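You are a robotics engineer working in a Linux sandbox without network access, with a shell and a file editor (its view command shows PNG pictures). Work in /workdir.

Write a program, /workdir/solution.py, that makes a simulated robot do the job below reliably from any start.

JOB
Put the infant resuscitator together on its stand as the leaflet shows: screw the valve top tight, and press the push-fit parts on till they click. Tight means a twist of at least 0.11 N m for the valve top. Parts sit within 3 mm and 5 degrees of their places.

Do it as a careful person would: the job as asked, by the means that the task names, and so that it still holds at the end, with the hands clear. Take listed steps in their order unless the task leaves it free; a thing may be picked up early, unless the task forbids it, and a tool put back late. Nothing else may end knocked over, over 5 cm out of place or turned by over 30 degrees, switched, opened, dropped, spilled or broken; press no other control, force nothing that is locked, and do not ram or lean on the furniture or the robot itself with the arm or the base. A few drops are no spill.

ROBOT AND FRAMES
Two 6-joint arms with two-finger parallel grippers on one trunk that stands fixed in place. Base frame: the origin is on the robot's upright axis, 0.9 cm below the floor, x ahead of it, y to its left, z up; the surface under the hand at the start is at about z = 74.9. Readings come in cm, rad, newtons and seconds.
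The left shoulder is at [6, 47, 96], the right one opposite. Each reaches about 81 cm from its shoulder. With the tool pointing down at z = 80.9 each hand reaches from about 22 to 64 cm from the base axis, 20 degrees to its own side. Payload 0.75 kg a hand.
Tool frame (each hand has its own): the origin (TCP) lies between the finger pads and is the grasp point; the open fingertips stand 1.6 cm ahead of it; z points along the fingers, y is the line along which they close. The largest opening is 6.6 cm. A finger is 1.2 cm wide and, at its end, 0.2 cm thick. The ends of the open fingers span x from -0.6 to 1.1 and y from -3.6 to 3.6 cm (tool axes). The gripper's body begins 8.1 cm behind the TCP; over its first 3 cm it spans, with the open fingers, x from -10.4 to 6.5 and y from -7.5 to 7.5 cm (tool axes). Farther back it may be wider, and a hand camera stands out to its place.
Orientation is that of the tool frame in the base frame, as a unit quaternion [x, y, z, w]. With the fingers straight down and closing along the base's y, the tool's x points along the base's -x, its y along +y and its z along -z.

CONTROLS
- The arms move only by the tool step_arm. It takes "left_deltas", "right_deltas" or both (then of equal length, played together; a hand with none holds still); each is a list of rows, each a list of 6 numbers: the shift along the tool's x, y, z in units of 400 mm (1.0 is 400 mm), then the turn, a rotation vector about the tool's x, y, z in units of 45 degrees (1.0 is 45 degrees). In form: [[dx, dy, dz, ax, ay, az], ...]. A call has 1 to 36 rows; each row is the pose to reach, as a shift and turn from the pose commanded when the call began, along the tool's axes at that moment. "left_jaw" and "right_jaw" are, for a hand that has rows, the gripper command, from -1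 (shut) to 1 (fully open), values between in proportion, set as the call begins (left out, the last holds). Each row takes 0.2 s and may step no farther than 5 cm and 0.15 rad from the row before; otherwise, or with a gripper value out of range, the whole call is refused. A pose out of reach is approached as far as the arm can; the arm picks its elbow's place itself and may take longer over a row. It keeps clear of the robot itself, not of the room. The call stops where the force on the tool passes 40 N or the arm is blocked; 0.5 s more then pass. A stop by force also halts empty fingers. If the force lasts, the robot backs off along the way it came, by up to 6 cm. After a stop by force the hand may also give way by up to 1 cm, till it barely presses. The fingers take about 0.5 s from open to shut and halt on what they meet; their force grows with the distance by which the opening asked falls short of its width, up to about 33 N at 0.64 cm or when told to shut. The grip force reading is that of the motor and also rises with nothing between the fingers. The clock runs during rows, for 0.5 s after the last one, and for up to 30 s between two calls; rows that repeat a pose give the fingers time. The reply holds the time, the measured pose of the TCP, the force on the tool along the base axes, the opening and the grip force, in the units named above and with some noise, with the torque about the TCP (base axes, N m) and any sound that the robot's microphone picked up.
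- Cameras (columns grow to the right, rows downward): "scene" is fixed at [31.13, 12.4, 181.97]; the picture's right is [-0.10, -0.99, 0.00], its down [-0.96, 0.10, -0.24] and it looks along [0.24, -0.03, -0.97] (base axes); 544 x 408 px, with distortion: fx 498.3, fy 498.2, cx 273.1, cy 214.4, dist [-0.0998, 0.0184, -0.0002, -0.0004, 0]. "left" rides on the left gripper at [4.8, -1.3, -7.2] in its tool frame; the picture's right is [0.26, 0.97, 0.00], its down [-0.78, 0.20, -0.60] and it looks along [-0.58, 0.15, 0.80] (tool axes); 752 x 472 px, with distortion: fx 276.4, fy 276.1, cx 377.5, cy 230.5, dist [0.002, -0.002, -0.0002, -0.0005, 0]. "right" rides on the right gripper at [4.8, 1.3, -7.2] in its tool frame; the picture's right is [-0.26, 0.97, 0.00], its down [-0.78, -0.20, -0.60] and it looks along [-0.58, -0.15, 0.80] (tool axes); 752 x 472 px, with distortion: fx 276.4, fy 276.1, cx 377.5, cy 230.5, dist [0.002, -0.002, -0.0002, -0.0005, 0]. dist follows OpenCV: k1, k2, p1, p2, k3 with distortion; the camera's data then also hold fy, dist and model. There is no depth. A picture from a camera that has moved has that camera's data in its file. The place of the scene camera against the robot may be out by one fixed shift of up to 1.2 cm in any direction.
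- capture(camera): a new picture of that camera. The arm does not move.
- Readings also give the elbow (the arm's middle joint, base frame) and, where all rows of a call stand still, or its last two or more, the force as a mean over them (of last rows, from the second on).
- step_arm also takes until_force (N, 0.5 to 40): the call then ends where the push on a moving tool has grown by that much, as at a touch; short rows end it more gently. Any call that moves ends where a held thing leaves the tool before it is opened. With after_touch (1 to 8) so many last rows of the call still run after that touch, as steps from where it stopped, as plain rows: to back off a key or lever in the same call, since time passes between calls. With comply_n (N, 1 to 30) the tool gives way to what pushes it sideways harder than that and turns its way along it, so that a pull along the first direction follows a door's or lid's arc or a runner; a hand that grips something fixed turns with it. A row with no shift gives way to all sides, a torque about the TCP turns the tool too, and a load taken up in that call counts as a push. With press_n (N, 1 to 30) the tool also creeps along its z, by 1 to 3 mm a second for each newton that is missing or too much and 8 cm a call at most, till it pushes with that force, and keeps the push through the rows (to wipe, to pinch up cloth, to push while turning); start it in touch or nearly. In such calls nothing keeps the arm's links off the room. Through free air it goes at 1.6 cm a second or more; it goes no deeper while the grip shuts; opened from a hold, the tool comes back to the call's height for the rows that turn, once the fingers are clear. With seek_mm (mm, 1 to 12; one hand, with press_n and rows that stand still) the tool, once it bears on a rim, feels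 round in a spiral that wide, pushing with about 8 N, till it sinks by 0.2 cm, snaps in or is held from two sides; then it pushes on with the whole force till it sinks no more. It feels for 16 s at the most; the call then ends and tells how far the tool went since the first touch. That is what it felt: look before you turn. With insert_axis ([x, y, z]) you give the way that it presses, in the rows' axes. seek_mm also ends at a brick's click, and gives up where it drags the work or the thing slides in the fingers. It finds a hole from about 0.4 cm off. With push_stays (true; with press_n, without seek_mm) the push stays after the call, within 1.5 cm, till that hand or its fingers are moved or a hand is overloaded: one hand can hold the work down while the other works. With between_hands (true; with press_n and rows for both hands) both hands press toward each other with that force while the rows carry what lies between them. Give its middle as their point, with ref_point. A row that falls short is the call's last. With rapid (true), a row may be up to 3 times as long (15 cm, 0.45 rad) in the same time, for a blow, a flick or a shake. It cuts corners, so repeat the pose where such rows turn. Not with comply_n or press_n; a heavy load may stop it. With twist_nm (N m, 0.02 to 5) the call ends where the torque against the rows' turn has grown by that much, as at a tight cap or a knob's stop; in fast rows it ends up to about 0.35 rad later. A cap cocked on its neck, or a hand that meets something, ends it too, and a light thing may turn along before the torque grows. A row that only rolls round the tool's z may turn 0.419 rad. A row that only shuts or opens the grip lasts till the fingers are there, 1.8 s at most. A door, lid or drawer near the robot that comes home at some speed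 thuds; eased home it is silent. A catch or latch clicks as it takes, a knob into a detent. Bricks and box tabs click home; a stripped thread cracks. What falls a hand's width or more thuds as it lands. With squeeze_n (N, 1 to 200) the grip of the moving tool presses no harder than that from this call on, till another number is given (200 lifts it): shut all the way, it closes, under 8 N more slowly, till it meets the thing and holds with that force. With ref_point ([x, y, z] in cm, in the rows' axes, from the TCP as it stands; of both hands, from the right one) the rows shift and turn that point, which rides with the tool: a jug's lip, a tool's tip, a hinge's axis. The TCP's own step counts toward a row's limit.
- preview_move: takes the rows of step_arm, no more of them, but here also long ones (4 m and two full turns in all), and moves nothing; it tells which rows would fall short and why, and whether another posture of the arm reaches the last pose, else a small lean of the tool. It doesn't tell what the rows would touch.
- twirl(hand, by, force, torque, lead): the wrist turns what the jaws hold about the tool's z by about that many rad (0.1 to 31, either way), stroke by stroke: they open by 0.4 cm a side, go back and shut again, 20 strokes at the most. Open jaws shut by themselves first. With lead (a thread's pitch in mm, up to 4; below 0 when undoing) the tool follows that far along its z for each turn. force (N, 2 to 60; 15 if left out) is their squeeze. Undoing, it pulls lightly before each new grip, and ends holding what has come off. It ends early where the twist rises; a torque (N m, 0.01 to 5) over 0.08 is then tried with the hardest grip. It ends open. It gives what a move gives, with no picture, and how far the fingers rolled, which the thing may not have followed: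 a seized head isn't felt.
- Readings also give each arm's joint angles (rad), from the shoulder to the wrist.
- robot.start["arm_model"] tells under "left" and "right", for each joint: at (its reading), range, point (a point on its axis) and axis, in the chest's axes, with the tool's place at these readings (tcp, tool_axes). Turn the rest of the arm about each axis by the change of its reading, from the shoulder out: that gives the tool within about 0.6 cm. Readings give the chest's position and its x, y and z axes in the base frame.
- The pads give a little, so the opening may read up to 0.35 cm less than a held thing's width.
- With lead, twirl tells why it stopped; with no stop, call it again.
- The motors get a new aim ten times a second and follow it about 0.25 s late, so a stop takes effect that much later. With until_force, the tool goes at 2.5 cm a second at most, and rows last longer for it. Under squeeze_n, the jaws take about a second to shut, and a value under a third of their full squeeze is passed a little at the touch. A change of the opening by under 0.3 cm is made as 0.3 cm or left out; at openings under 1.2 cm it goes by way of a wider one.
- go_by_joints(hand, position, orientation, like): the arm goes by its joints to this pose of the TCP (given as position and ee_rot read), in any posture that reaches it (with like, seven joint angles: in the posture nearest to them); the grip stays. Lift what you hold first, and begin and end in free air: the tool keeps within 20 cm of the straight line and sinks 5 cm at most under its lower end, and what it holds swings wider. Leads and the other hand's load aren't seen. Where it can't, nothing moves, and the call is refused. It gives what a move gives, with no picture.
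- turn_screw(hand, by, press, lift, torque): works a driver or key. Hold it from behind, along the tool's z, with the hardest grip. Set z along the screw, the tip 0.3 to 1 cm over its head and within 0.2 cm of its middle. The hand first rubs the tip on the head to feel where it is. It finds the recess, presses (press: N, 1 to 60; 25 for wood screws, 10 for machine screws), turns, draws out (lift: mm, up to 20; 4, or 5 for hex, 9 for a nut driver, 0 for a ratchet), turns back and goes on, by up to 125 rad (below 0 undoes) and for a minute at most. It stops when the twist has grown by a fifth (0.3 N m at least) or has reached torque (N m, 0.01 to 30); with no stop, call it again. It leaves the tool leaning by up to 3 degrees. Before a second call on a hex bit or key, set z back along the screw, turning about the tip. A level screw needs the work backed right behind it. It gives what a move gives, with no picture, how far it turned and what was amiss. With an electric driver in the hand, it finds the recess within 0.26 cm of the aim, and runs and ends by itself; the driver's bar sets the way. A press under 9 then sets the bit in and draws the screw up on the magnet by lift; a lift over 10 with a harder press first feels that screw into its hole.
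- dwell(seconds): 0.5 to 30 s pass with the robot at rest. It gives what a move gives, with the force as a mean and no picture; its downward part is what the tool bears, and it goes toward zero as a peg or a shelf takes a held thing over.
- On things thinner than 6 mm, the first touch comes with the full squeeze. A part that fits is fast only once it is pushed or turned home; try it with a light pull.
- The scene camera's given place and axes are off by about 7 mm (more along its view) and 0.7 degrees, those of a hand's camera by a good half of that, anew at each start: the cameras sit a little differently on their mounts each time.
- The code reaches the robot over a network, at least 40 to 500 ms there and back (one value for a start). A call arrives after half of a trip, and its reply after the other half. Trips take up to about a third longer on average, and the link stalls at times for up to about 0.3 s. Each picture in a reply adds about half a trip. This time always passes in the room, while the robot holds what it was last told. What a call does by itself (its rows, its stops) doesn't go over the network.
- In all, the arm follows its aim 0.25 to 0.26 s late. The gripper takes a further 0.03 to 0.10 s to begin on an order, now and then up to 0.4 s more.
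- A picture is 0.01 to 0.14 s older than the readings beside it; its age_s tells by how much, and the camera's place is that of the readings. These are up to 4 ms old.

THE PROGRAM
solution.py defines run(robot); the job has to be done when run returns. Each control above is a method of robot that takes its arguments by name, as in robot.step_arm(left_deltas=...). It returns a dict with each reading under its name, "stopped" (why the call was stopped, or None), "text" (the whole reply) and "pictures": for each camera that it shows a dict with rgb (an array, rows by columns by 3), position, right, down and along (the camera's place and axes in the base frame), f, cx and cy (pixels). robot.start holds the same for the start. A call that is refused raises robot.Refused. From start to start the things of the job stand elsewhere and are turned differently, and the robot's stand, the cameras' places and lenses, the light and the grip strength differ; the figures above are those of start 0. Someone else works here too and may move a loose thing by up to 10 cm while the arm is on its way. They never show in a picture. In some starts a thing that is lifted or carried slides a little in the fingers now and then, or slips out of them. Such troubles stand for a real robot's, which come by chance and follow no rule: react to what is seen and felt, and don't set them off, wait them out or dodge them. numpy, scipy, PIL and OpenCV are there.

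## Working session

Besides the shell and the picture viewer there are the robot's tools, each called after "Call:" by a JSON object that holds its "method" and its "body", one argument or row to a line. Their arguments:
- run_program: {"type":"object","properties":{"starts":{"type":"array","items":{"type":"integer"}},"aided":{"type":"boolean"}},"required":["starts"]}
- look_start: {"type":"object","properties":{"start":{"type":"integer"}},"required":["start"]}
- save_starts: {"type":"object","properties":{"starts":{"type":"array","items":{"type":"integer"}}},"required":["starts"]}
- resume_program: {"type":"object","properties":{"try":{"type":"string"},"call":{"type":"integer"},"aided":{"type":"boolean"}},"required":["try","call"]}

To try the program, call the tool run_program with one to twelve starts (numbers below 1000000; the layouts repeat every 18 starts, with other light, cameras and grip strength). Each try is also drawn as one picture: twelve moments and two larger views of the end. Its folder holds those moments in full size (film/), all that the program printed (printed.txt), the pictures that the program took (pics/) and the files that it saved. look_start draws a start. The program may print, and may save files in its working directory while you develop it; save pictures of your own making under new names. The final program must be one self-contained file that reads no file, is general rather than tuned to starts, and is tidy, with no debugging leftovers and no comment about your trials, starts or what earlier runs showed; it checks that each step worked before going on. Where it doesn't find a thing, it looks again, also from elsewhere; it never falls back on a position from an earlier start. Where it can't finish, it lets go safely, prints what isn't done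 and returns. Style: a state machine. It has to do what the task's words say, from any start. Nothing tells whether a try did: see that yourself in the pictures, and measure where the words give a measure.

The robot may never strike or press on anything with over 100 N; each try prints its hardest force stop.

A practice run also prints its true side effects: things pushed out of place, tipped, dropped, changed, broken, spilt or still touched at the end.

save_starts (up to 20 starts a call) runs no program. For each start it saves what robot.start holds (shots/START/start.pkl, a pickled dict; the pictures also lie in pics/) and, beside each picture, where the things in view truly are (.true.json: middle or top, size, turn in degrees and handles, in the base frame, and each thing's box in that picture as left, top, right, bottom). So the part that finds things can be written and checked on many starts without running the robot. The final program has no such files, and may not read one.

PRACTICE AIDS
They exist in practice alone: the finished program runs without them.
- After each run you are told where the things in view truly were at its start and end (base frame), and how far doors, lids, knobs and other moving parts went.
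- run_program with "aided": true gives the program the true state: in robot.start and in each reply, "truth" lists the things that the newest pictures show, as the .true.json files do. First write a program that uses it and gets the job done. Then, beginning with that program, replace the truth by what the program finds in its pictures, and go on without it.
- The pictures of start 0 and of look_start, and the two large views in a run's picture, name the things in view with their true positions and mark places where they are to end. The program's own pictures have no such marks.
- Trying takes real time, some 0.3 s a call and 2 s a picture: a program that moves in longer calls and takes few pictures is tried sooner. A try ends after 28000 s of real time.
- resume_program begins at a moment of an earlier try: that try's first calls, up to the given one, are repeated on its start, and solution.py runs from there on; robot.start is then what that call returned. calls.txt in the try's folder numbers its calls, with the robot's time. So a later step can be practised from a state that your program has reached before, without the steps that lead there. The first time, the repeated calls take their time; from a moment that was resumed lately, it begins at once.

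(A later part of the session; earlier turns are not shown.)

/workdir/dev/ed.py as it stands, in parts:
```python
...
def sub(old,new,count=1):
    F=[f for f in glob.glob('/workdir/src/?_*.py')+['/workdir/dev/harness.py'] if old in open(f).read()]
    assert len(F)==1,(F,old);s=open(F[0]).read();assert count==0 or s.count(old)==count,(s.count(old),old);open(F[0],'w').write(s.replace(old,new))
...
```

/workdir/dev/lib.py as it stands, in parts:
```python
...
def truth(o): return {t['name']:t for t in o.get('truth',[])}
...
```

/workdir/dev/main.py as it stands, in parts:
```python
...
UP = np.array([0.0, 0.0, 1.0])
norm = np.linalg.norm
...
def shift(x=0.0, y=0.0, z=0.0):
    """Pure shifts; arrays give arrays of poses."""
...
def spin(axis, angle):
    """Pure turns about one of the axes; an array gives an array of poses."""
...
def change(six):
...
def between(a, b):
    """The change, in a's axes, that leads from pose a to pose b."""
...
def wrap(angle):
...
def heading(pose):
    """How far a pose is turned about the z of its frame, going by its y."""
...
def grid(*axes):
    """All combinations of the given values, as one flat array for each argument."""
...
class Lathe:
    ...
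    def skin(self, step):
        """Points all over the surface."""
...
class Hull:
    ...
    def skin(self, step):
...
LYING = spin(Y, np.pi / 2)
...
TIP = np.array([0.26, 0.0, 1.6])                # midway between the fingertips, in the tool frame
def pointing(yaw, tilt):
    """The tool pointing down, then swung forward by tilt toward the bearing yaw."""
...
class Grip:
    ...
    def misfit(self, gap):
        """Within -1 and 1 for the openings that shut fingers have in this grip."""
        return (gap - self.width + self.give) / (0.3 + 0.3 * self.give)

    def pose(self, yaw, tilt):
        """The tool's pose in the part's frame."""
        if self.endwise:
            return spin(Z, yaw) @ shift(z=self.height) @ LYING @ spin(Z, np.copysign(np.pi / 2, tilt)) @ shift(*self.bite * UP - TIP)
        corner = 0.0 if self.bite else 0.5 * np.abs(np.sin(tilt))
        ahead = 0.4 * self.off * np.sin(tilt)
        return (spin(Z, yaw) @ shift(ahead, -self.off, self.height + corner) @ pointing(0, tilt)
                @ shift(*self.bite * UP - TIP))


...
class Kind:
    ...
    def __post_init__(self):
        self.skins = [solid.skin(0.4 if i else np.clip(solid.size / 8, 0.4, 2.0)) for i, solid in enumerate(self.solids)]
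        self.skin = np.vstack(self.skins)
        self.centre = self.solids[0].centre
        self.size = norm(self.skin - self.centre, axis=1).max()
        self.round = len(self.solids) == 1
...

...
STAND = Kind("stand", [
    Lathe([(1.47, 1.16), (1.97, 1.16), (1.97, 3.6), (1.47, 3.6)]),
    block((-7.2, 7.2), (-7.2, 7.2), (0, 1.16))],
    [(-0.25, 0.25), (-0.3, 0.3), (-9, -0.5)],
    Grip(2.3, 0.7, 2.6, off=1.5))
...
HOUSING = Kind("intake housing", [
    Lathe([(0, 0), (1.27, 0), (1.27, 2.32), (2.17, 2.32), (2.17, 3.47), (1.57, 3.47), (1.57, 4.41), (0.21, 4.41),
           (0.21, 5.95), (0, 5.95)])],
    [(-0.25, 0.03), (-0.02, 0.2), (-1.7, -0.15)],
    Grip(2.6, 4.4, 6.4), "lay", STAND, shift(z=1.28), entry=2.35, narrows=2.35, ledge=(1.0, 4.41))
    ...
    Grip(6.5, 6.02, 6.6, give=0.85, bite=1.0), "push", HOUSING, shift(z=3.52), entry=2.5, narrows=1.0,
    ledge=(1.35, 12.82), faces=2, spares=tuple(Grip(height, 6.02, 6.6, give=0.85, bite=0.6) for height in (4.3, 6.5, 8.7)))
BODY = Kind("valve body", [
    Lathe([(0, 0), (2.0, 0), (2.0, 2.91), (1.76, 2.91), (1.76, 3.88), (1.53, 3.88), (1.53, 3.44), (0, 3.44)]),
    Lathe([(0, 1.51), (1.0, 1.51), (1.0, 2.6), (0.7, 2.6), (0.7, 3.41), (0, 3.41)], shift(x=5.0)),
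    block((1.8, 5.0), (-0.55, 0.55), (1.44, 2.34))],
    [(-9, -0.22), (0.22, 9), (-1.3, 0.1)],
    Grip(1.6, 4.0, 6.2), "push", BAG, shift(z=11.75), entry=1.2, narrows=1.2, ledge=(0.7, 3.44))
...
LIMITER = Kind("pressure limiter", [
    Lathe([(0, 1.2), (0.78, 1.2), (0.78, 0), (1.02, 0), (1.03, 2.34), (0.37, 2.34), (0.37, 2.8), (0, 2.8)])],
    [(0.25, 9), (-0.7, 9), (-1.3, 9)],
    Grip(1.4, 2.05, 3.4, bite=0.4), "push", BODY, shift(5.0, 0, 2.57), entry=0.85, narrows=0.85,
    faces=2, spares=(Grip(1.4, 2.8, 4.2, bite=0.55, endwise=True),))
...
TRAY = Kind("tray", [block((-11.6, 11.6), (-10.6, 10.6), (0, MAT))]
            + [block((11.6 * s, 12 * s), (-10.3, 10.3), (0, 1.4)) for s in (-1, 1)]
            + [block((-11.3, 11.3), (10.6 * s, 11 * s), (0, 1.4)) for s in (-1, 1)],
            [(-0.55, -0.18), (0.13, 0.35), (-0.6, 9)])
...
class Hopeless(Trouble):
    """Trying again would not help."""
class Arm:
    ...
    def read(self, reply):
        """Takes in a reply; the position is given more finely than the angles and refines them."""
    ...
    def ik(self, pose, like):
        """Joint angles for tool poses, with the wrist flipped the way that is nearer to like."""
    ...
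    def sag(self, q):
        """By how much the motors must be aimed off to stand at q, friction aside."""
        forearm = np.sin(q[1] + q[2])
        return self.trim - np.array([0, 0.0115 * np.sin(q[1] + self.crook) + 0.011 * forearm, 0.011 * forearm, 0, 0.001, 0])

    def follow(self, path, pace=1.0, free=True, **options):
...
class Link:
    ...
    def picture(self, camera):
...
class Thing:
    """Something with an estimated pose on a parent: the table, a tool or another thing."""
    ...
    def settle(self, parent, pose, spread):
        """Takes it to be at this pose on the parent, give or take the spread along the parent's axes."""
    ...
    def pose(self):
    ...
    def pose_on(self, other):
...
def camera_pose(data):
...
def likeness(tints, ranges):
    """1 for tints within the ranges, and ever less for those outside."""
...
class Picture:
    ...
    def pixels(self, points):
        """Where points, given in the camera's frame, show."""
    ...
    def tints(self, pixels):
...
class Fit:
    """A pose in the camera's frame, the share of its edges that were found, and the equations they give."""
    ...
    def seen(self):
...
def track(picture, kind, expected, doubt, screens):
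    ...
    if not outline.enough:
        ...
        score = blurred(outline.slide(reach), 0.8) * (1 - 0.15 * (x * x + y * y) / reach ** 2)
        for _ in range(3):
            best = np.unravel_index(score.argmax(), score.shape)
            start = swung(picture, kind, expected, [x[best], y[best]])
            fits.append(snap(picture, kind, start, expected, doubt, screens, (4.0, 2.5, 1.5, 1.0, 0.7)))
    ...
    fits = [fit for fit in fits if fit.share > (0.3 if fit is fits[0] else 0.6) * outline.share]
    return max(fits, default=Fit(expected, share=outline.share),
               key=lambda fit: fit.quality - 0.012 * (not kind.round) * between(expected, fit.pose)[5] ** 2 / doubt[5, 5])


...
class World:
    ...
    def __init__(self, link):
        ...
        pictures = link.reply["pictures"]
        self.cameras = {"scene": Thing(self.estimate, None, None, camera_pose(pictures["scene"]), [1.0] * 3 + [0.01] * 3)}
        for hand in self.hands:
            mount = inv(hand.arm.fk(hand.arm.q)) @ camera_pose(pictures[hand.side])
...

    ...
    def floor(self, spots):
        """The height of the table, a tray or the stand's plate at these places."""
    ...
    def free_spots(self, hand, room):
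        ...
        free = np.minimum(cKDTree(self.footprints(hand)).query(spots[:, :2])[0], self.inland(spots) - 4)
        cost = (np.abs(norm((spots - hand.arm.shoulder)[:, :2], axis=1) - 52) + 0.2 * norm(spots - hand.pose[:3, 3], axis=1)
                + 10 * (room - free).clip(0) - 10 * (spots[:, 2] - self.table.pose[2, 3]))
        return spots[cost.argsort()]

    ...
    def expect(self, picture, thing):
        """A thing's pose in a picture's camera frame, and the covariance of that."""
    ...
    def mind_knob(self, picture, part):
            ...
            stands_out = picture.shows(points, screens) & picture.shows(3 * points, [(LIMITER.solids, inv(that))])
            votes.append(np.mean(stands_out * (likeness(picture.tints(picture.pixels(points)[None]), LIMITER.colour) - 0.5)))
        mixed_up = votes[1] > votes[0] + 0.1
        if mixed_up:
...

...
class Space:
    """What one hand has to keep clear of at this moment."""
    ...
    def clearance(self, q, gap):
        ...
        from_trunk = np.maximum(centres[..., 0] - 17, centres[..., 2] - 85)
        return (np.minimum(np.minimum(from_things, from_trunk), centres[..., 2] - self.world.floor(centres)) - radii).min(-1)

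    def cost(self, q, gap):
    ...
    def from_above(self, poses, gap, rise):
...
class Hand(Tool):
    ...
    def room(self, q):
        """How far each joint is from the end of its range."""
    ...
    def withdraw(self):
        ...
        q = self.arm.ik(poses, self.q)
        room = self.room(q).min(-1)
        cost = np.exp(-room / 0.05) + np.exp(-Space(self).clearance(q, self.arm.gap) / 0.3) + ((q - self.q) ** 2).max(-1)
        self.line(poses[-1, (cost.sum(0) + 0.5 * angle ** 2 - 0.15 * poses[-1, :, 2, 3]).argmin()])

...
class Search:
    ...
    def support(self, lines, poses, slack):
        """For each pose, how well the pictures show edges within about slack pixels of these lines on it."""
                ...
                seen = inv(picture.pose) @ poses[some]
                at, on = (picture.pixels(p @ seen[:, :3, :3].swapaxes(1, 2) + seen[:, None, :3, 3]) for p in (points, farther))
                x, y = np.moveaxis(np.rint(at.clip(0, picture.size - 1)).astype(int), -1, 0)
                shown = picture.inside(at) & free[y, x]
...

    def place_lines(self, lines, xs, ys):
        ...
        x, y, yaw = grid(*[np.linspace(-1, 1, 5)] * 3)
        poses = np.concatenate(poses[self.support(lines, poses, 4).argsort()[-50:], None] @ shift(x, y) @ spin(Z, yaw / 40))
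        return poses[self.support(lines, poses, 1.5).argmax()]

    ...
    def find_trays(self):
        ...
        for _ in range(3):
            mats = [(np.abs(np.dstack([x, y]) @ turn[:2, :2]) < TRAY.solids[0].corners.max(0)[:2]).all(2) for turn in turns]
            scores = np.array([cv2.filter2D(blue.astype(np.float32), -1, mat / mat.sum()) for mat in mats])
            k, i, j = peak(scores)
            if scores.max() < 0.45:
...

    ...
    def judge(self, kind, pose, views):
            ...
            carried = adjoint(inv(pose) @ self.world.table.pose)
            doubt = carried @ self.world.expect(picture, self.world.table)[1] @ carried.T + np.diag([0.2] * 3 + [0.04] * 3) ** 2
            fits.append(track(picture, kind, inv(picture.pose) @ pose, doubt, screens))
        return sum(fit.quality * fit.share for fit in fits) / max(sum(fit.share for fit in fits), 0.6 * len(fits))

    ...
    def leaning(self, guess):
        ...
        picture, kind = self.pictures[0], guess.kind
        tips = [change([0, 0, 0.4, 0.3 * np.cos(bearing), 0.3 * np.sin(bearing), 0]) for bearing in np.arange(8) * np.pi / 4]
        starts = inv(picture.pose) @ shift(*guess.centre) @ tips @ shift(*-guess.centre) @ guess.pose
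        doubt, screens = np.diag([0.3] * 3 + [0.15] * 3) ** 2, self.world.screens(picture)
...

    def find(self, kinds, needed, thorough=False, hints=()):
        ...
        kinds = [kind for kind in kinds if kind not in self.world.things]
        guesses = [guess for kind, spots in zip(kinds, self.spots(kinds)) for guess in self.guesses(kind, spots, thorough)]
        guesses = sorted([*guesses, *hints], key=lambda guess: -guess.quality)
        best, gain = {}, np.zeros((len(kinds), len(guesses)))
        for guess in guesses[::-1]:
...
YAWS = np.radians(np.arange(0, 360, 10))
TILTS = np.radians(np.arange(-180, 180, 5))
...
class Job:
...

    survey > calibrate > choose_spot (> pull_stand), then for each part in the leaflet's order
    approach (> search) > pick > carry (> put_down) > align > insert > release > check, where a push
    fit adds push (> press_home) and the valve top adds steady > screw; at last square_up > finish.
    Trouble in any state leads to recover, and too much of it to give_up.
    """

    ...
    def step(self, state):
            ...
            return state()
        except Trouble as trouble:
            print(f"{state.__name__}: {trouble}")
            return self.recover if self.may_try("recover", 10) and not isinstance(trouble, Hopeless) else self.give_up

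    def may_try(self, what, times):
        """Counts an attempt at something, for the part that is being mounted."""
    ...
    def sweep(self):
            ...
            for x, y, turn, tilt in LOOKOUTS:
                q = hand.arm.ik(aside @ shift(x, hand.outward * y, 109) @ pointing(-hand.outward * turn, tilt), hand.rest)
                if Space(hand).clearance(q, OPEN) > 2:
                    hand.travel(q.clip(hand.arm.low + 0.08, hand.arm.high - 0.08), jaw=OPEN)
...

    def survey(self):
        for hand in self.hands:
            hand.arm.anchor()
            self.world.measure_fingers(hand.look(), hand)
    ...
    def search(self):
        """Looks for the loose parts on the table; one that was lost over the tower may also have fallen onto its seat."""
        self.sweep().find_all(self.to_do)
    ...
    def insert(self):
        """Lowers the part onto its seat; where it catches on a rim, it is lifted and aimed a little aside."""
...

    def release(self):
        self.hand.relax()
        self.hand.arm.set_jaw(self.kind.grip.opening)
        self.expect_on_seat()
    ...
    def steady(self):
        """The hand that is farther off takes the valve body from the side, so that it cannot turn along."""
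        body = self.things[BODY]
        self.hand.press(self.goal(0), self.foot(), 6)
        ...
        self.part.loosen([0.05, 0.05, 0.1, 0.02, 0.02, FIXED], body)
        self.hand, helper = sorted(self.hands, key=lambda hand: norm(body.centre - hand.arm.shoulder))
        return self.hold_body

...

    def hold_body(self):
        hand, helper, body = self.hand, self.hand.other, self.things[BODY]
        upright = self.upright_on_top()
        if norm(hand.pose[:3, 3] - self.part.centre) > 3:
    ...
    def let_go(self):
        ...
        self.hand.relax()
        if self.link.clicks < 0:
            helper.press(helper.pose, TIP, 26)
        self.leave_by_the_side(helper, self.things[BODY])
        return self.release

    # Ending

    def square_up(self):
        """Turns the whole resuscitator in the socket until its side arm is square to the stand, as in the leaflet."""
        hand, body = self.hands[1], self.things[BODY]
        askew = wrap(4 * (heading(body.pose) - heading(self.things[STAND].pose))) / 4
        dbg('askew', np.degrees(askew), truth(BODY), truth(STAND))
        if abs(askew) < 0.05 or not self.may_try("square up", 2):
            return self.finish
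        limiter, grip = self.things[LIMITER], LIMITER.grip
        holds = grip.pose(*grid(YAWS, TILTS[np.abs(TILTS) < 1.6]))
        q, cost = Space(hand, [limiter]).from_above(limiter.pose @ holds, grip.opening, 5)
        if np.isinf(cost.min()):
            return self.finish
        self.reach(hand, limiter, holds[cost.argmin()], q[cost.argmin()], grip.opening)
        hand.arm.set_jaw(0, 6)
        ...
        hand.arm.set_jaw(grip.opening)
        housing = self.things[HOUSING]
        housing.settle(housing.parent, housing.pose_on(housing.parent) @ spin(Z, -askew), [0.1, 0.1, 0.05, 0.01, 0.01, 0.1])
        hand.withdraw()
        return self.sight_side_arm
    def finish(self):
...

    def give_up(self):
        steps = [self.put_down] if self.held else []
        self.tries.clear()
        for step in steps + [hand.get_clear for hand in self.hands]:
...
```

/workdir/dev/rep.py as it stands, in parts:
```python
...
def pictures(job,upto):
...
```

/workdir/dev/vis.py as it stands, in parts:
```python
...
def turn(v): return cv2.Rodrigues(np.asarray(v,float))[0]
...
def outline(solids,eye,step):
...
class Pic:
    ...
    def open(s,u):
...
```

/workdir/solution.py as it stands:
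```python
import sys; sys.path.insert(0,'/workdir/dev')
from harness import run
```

```bash
cd /workdir/dev; cat > /tmp/e7.py <<'E'
import sys;sys.path.insert(0,'/workdir/dev')
from ed import *
sub('''        return (gap - self.width + self.give) / (0.3 + 0.3 * self.give)
''','''        excess = gap - self.width + self.give
        return excess / (0.2 + self.give if excess > 0 else 0.3 + 0.3 * self.give)
''')
sub('''        if self.endwise:
            return spin(Z, yaw) @ shift(z=self.height) @ LYING @ spin(Z, np.copysign(np.pi / 2, tilt)) @ shift(*self.bite * UP - TIP)
''','''        back = shift(*self.bite * UP - TIP)
        if self.endwise:
            return spin(Z, yaw) @ shift(z=self.height) @ LYING @ spin(Z, np.copysign(np.pi / 2, tilt)) @ back
''')
sub('''        return (spin(Z, yaw) @ shift(ahead, -self.off, self.height + corner) @ pointing(0, tilt)
                @ shift(*self.bite * UP - TIP))
''','''        return spin(Z, yaw) @ shift(ahead, -self.off, self.height + corner) @ pointing(0, tilt) @ back
''')
sub('''        self.skins = [solid.skin(0.4 if i else np.clip(solid.size / 8, 0.4, 2.0)) for i, solid in enumerate(self.solids)]
''','''        self.skins = [solid.skin(0.4 if i else np.clip(solid.size / 8, 0.4, 2.0))
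                      for i, solid in enumerate(self.solids)]
''')
sub('''    ledge=(1.35, 12.82), faces=2, spares=tuple(''','''    ledge=(1.35, 12.82), faces=2,
    spares=tuple(''')
sub('''        forearm = np.sin(q[1] + q[2])
        return self.trim - np.array([0, 0.0115 * np.sin(q[1] + self.crook) + 0.011 * forearm, 0.011 * forearm, 0, 0.001, 0])
''','''        upper_arm, forearm = np.sin(q[1] + self.crook), np.sin(q[1] + q[2])
        return self.trim - np.array([0, 0.0115 * upper_arm + 0.011 * forearm, 0.011 * forearm, 0, 0.001, 0])
''')
sub('''    return max(fits, default=Fit(expected, share=outline.share),
               key=lambda fit: fit.quality - 0.012 * (not kind.round) * between(expected, fit.pose)[5] ** 2 / doubt[5, 5])
''','''    turn_cost = 0.0 if kind.round else 0.012 / doubt[5, 5]
    return max(fits, default=Fit(expected, share=outline.share),
               key=lambda fit: fit.quality - turn_cost * between(expected, fit.pose)[5] ** 2)
''')
sub('''        self.cameras = {"scene": Thing(self.estimate, None, None, camera_pose(pictures["scene"]), [1.0] * 3 + [0.01] * 3)}
''','''        overhead = camera_pose(pictures["scene"])
        self.cameras = {"scene": Thing(self.estimate, None, None, overhead, [1.0] * 3 + [0.01] * 3)}
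''')
sub('''        cost = (np.abs(norm((spots - hand.arm.shoulder)[:, :2], axis=1) - 52) + 0.2 * norm(spots - hand.pose[:3, 3], axis=1)
''','''        reach = norm((spots - hand.arm.shoulder)[:, :2], axis=1)
        cost = (np.abs(reach - 52) + 0.2 * norm(spots - hand.pose[:3, 3], axis=1)
''')
sub('''            votes.append(np.mean(stands_out * (likeness(picture.tints(picture.pixels(points)[None]), LIMITER.colour) - 0.5)))
''','''            red = likeness(picture.tints(picture.pixels(points)[None]), LIMITER.colour)
            votes.append(np.mean(stands_out * (red - 0.5)))
''')
sub('''        return (np.minimum(np.minimum(from_things, from_trunk), centres[..., 2] - self.world.floor(centres)) - radii).min(-1)
''','''        from_floor = centres[..., 2] - self.world.floor(centres)
        return (np.min([from_things, from_trunk, from_floor], 0) - radii).min(-1)
''')
sub('''        room = self.room(q).min(-1)
        cost = np.exp(-room / 0.05) + np.exp(-Space(self).clearance(q, self.arm.gap) / 0.3) + ((q - self.q) ** 2).max(-1)
''','''        room, clear = self.room(q).min(-1), Space(self).clearance(q, self.arm.gap)
        cost = np.exp(-room / 0.05) + np.exp(-clear / 0.3) + ((q - self.q) ** 2).max(-1)
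''')
sub('''                at, on = (picture.pixels(p @ seen[:, :3, :3].swapaxes(1, 2) + seen[:, None, :3, 3]) for p in (points, farther))
''','''                at, on = (picture.pixels(each @ seen[:, :3, :3].swapaxes(1, 2) + seen[:, None, :3, 3])
                          for each in (points, farther))
''')
sub('''        poses = np.concatenate(poses[self.support(lines, poses, 4).argsort()[-50:], None] @ shift(x, y) @ spin(Z, yaw / 40))
''','''        likely = self.support(lines, poses, 4).argsort()[-50:]
        poses = np.concatenate(poses[likely, None] @ shift(x, y) @ spin(Z, yaw / 40))
''')
sub('''        for _ in range(3):
            mats = [(np.abs(np.dstack([x, y]) @ turn[:2, :2]) < TRAY.solids[0].corners.max(0)[:2]).all(2) for turn in turns]
''','''        mats = [(np.abs(np.dstack([x, y]) @ turn[:2, :2]) < TRAY.solids[0].corners.max(0)[:2]).all(2) for turn in turns]
        for _ in range(3):
''')
sub('''            doubt = carried @ self.world.expect(picture, self.world.table)[1] @ carried.T + np.diag([0.2] * 3 + [0.04] * 3) ** 2
''','''            doubt = carried @ self.world.expect(picture, self.world.table)[1] @ carried.T
            doubt += np.diag([0.2] * 3 + [0.04] * 3) ** 2
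''')
sub('''        tips = [change([0, 0, 0.4, 0.3 * np.cos(bearing), 0.3 * np.sin(bearing), 0]) for bearing in np.arange(8) * np.pi / 4]
''','''        bearings = np.arange(8) * np.pi / 4
        tips = [change([0, 0, 0.4, 0.3 * np.cos(bearing), 0.3 * np.sin(bearing), 0]) for bearing in bearings]
''')
sub('''        guesses = [guess for kind, spots in zip(kinds, self.spots(kinds)) for guess in self.guesses(kind, spots, thorough)]
        guesses = sorted([*guesses, *hints], key=lambda guess: -guess.quality)
''','''        guesses = list(hints)
        for kind, spots in zip(kinds, self.spots(kinds)):
            guesses += self.guesses(kind, spots, thorough)
        guesses.sort(key=lambda guess: -guess.quality)
''')
sub('''                q = hand.arm.ik(aside @ shift(x, hand.outward * y, 109) @ pointing(-hand.outward * turn, tilt), hand.rest)
''','''                pose = aside @ shift(x, hand.outward * y, 109) @ pointing(-hand.outward * turn, tilt)
                q = hand.arm.ik(pose, hand.rest)
''')
sub('''        """Looks for the loose parts on the table; one that was lost over the tower may also have fallen onto its seat."""''',
'''        """Looks for the loose parts on the table; one that was lost over the tower may have fallen onto its seat."""''')
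sub('''        housing.settle(housing.parent, housing.pose_on(housing.parent) @ spin(Z, -askew), [0.1, 0.1, 0.05, 0.01, 0.01, 0.1])
''','''        housing.settle(stand, housing.pose_on(stand) @ spin(Z, -askew), [0.1, 0.1, 0.05, 0.01, 0.01, 0.1])
''')
sub('''        hand, body = self.hands[1], self.things[BODY]
        askew = wrap(4 * (heading(body.pose) - heading(self.things[STAND].pose))) / 4
        dbg('askew', np.degrees(askew), truth(BODY), truth(STAND))
        if abs(askew) < 0.05 or not self.may_try("square up", 2):
            return self.finish
        limiter, grip = self.things[LIMITER], LIMITER.grip
        holds = grip.pose(*grid(YAWS, TILTS[np.abs(TILTS) < 1.6]))
        q, cost = Space(hand, [limiter]).from_above(limiter.pose @ holds, grip.opening, 5)
        if np.isinf(cost.min()):
            return self.finish
''','''        if self.link.clicks < 0:
            raise Hopeless("a joint has come loose")
        hand, grip = self.hands[1], LIMITER.grip
        stand, housing, body, limiter = (self.things[kind] for kind in (STAND, HOUSING, BODY, LIMITER))
        askew = wrap(4 * (heading(body.pose) - heading(stand.pose))) / 4
        dbg('askew', np.degrees(askew), truth(BODY), truth(STAND))
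        holds = grip.pose(*grid(YAWS, TILTS[np.abs(TILTS) < 1.6]))
        q, cost = Space(hand, [limiter]).from_above(limiter.pose @ holds, grip.opening, 5)
        if abs(askew) < np.radians(3) or np.isinf(cost.min()) or not self.may_try("square up", 3):
            return self.finish if abs(askew) < np.radians(5) else self.give_up
''')
sub('''        housing = self.things[HOUSING]
        housing.settle(stand''','''        housing.settle(stand''')
sub('''    survey > calibrate > choose_spot (> pull_stand), then for each part in the leaflet's order
    approach (> search) > pick > carry (> put_down) > align > insert > release > check, where a push
    fit adds push (> press_home) and the valve top adds steady > screw; at last square_up > finish.
    Trouble in any state leads to recover, and too much of it to give_up.
''','''    Getting ready:      survey > search > calibrate > choose_spot (> pull_stand)
    For each part:      (sight_side_arm >) approach (> search) > pick > carry (> put_down) > align > insert, then
      if it is laid on:   release > check
      if it is pushed on: push > release > check (> press_home, squeeze_home or mend > check)
      the valve top:      steady > hold_body > screw > let_go > release > check
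    Ending:             sight_side_arm > square_up > finish
    Trouble in any state leads to recover, and too much of it to give_up.
''')
sub('''        except Trouble as trouble:
            print(f"{state.__name__}: {trouble}")
''','''        except (Trouble, ValueError, LookupError, cv2.error) as trouble:
            print(f"{state.__name__}: {trouble}")
''')
E
python /tmp/e7.py; cd ..; cat > build.py <<'E'
import glob,sys,re
src=''.join(open(f).read() for f in sorted(glob.glob('/workdir/src/?_*.py')))
open('/workdir/dev/main.py','w').write(src)
if 'final' in sys.argv: open('/workdir/solution.py','w').write(re.sub(r'(?m)^ *dbg\(.*\n','',src))
else: open('/workdir/solution.py','w').write("import sys; sys.path.insert(0,'/workdir/dev')\nfrom harness import run\n")
print(src.count('\n'),'lines')
E
python build.py final; awk 'length>120{print FNR": "length}' solution.py; grep -n "dbg\|truth\|open(" solution.py
cat > /tmp/lint.py <<'E'
import ast,re,builtins,collections
s=open('/workdir/solution.py').read();t=ast.parse(s)
words=collections.Counter(re.findall(r'\w+',s))
for n in ast.walk(t):
    if isinstance(n,(ast.FunctionDef,ast.ClassDef)) and words[n.name]<2 and not n.name.startswith('__'):print('unused def',n.name)
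    if isinstance(n,ast.FunctionDef):
        st={x.id for x in ast.walk(n) if isinstance(x,ast.Name) and isinstance(x.ctx,ast.Store)}|{a.arg for a in n.args.args}
        ld={x.id for x in ast.walk(n) if isinstance(x,ast.Name) and isinstance(x.ctx,ast.Load)}
        if st-ld-{'_','self'}:print('unused local',n.name,st-ld-{'_','self'})
allst={x.id for x in ast.walk(t) if isinstance(x,ast.Name) and isinstance(x.ctx,ast.Store)}|{x.arg for x in ast.walk(t) if isinstance(x,ast.arg)}|{n.name for n in ast.walk(t) if isinstance(n,(ast.FunctionDef,ast.ClassDef,ast.ExceptHandler))}|{(a.asname or a.name) for n in ast.walk(t) if isinstance(n,(ast.Import,ast.ImportFrom)) for a in n.names}
ld={x.id for x in ast.walk(t) if isinstance(x,ast.Name) and isinstance(x.ctx,ast.Load)}
print('undefined',ld-allst-set(dir(builtins)))
print('unused global',[x.id for n in t.body if isinstance(n,ast.Assign) for x in ast.walk(n) if isinstance(x,ast.Name) and isinstance(x.ctx,ast.Store) and x.id not in ld])
A=lambda c:{x.attr for x in ast.walk(t) if isinstance(x,ast.Attribute) and isinstance(x.ctx,c)}
print('unused attr',A(ast.Store)-A(ast.Load))
E
python /tmp/lint.py; wc solution.py; grep -n "#" solution.py | grep -v "# ---" | sed 's/.*# /# /' | tr '\n' ' '
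```

```text
2415 lines
unused local carry {'effects'}
unused local steady {'helper'}
undefined set()
unused global []
unused attr set()
  2403  14256 120403 solution.py
# Geometry # The things of the job # the tool pointing down, closing along y # midway between the fingertips, in the tool frame # by how much the fingers close beyond that width, squashing a soft part to an oval # how far the fingertips reach past that place # how far beside the axis, where a wall is pinched # whether the jaws close along the axis instead # the ranges that its tint lies in # "push", "lay" or "screw" # what it is mounted on # its pose on that # the heights above the seat where the two begin to overlap, # where they begin to fit closely # and down to which the fingers bring it # radius and height of a face that the fingertips can press on # 2 if it lies on its side as readily as it stands # other grips, for awkward places # how far the shape may be off # leaves the limiter's barrel where it is # the height of a tray's floor # how far up its face the edges and printed lines run # The arms # of the joints, N cm a rad # by how much a moving joint trails its aim # about how far each joint swings the gripper, cm a rad # Cuts through a finger: z, least x, most x, inner y, outer y at the least x and at the most x. # Where things truly are: one least-squares estimate over the arms' errors and the things' poses # what is left unexplained of a joint's angle # Fitting a known shape to the edges in a picture # The robot's picture of its surroundings # where a close look did not bear a kind out # a frame on the table's front edge, with x pointing inward # how much chance has a say in plans, so that one that failed is not just repeated # Searching the table # The job # Where a hand surveys the table from: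 how far ahead and outward, and its turn inward and tilt. # its handiest bearing, from the line to the right shoulder # N m as the motor reads it; the wrist's own friction is about 0.03 of that # how far a part may have shifted in the fingers # where it narrows, so that it cannot slide up # clear of the bag and the thread # together with the side arm under it # What the states share # Getting ready # Fetching a part # Mounting it # Ending 
```

```bash
cd /workdir/dev; OMP_NUM_THREADS=1 OPENBLAS_NUM_THREADS=1 timeout 570 python sim.py 'range(18)' '[1]' 2>&1 | tail -30 | cut -c1-300
```

```text
(0, 1) [41.  5.] way(0.8, 0):hold_body pd:rter
(3, 1) [38. -3.] way(0.8, 0):hold_body
(4, 1) [37.  3.] way(0.8, 15):hold_body way(0.8, 0):approach
(6, 1) [44. -8.] pd:body
(7, 1) [38.  3.] way(0.8, 0):hold_body pd:iter
(8, 1) [40.  5.] way(0.8, 0):hold_body
(9, 1) [39. -4.] way(0.8, 0):hold_body
(10, 1) [37.  2.] way(0.8, 0):hold_body way(0.8, 15):approach
(12, 1) [38.  2.] way(0.8, 0):approach pd:rter
(13, 1) [44. -8.] pd:body
(14, 1) [38.  3.] way(0.8, 15):approach
(17, 1) [40. -4.] pd:body
cpu 31.972058422999993
```

```bash
cd /workdir; grep -n "effects" -B8 -A8 solution.py | sed -n 1,70p
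```

```text
609-    """Six numbers that are being estimated."""
610-
611-    def __init__(self):
612-        self.value = np.zeros(6)
613-
614-
615-def locate(chain):
616-    """The pose at the end of a chain of links, and how each unknown on the way moves it."""
617:    pose, effects = np.eye(4), []
618-    for link in chain:
619:        pose = link.carry(pose, effects)
620:    return pose, effects
621-
622-
623-@dataclass
624-class Offset:
625-    """A link that is known but for a small change between its two halves."""
626-    before: np.ndarray
627-    unknown: Unknown
628-    after: np.ndarray
629-
630:    def carry(self, pose, effects):
631-        pose = pose @ self.before
632-        moved = pose @ change(self.unknown.value)
633-        pose[:3, 3] = moved[:3, 3]
634:        effects.append((self.unknown, adjoint(pose)))
635-        return moved @ self.after
636-
637-
638-@dataclass
639-class Posture:
640-    """The link from the base to a tool: the angles read, plus unknown errors, each times a factor."""
641-    arm: Arm
642-    q: np.ndarray
643-    errors: list
644-
645-    def error(self):
646-        return sum(unknown.value * factor for unknown, factor in self.errors)
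647-
648:    def carry(self, pose, effects):
649-        q = self.q + self.error()
650-        rates = self.arm.rates(q, np.zeros(3))
651:        effects += [(unknown, rates * factor) for unknown, factor in self.errors]
652-        return pose @ self.arm.fk(q)
653-
654-
655-@dataclass
656-class Sighting:
657-    """A thing seen from a camera: root @ (change from pose) should equal target."""
658-    camera: tuple
659-    thing: tuple
--
686-        self.covariance = np.block([[self.covariance, shared.T], [shared, shared @ follows.T + np.diag(variance)]])
687-        self.current[owner] = unknown
688-        return unknown
689-
690-    def relative(self, camera, thing):
691-        """A thing's pose in a camera's frame, and how all unknowns change it, in the thing's axes."""
692-        (eye, moves_eye), (pose, moves_thing) = locate(camera), locate(thing)
693-        rates = np.zeros((6, len(self.pull)))
694:        for sign, effects in ((-1, moves_eye), (1, moves_thing)):
695:            for unknown, effect in effects:
696-                rates[:, self.slots[unknown]] += sign * effect
697-        return inv(eye) @ pose, adjoint(inv(pose)) @ rates
698-
699-    def equations(self, sightings):
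700-        values = np.concatenate([unknown.value for unknown in self.slots])
701-        rows, right = [], []
702-        for sighting in sightings:
703-            pose, rates = self.relative(sighting.camera, sighting.thing)
```

```bash
cd /workdir/dev; cat > /tmp/e8.py <<'E'
import sys;sys.path.insert(0,'/workdir/dev')
from ed import *
sub('''        self.hand, helper = sorted(self.hands, key=lambda hand: norm(body.centre - hand.arm.shoulder))
''','''        self.hand = min(self.hands, key=lambda hand: norm(body.centre - hand.arm.shoulder))
''')
sub('''        """The hand that is farther off takes the valve body from the side, so that it cannot turn along."""
''','''        """Sets the valve top on its thread and leaves the screwing to the hand that is nearer."""
''')
sub('''    def hold_body(self):
''','''    def hold_body(self):
        """The other hand takes the valve body from the side, so that it cannot turn along."""
''')
sub('''    def survey(self):
''','''    def survey(self):
        """Finds how the hands' cameras sit and brings the arms to rest."""
''')
sub('''    def release(self):
''','''    def release(self):
        """Lets go of the part and draws the fingers off it."""
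''')
sub('''    def give_up(self):
''','''    def give_up(self):
        """Sets down what is held, gets the hands clear and says what is left to do."""
''')
E
python /tmp/e8.py; cd ..; python build.py final; python -c "import solution"; cp solution.py /workdir/dev/final_v1.py
```

```text
2419 lines
```

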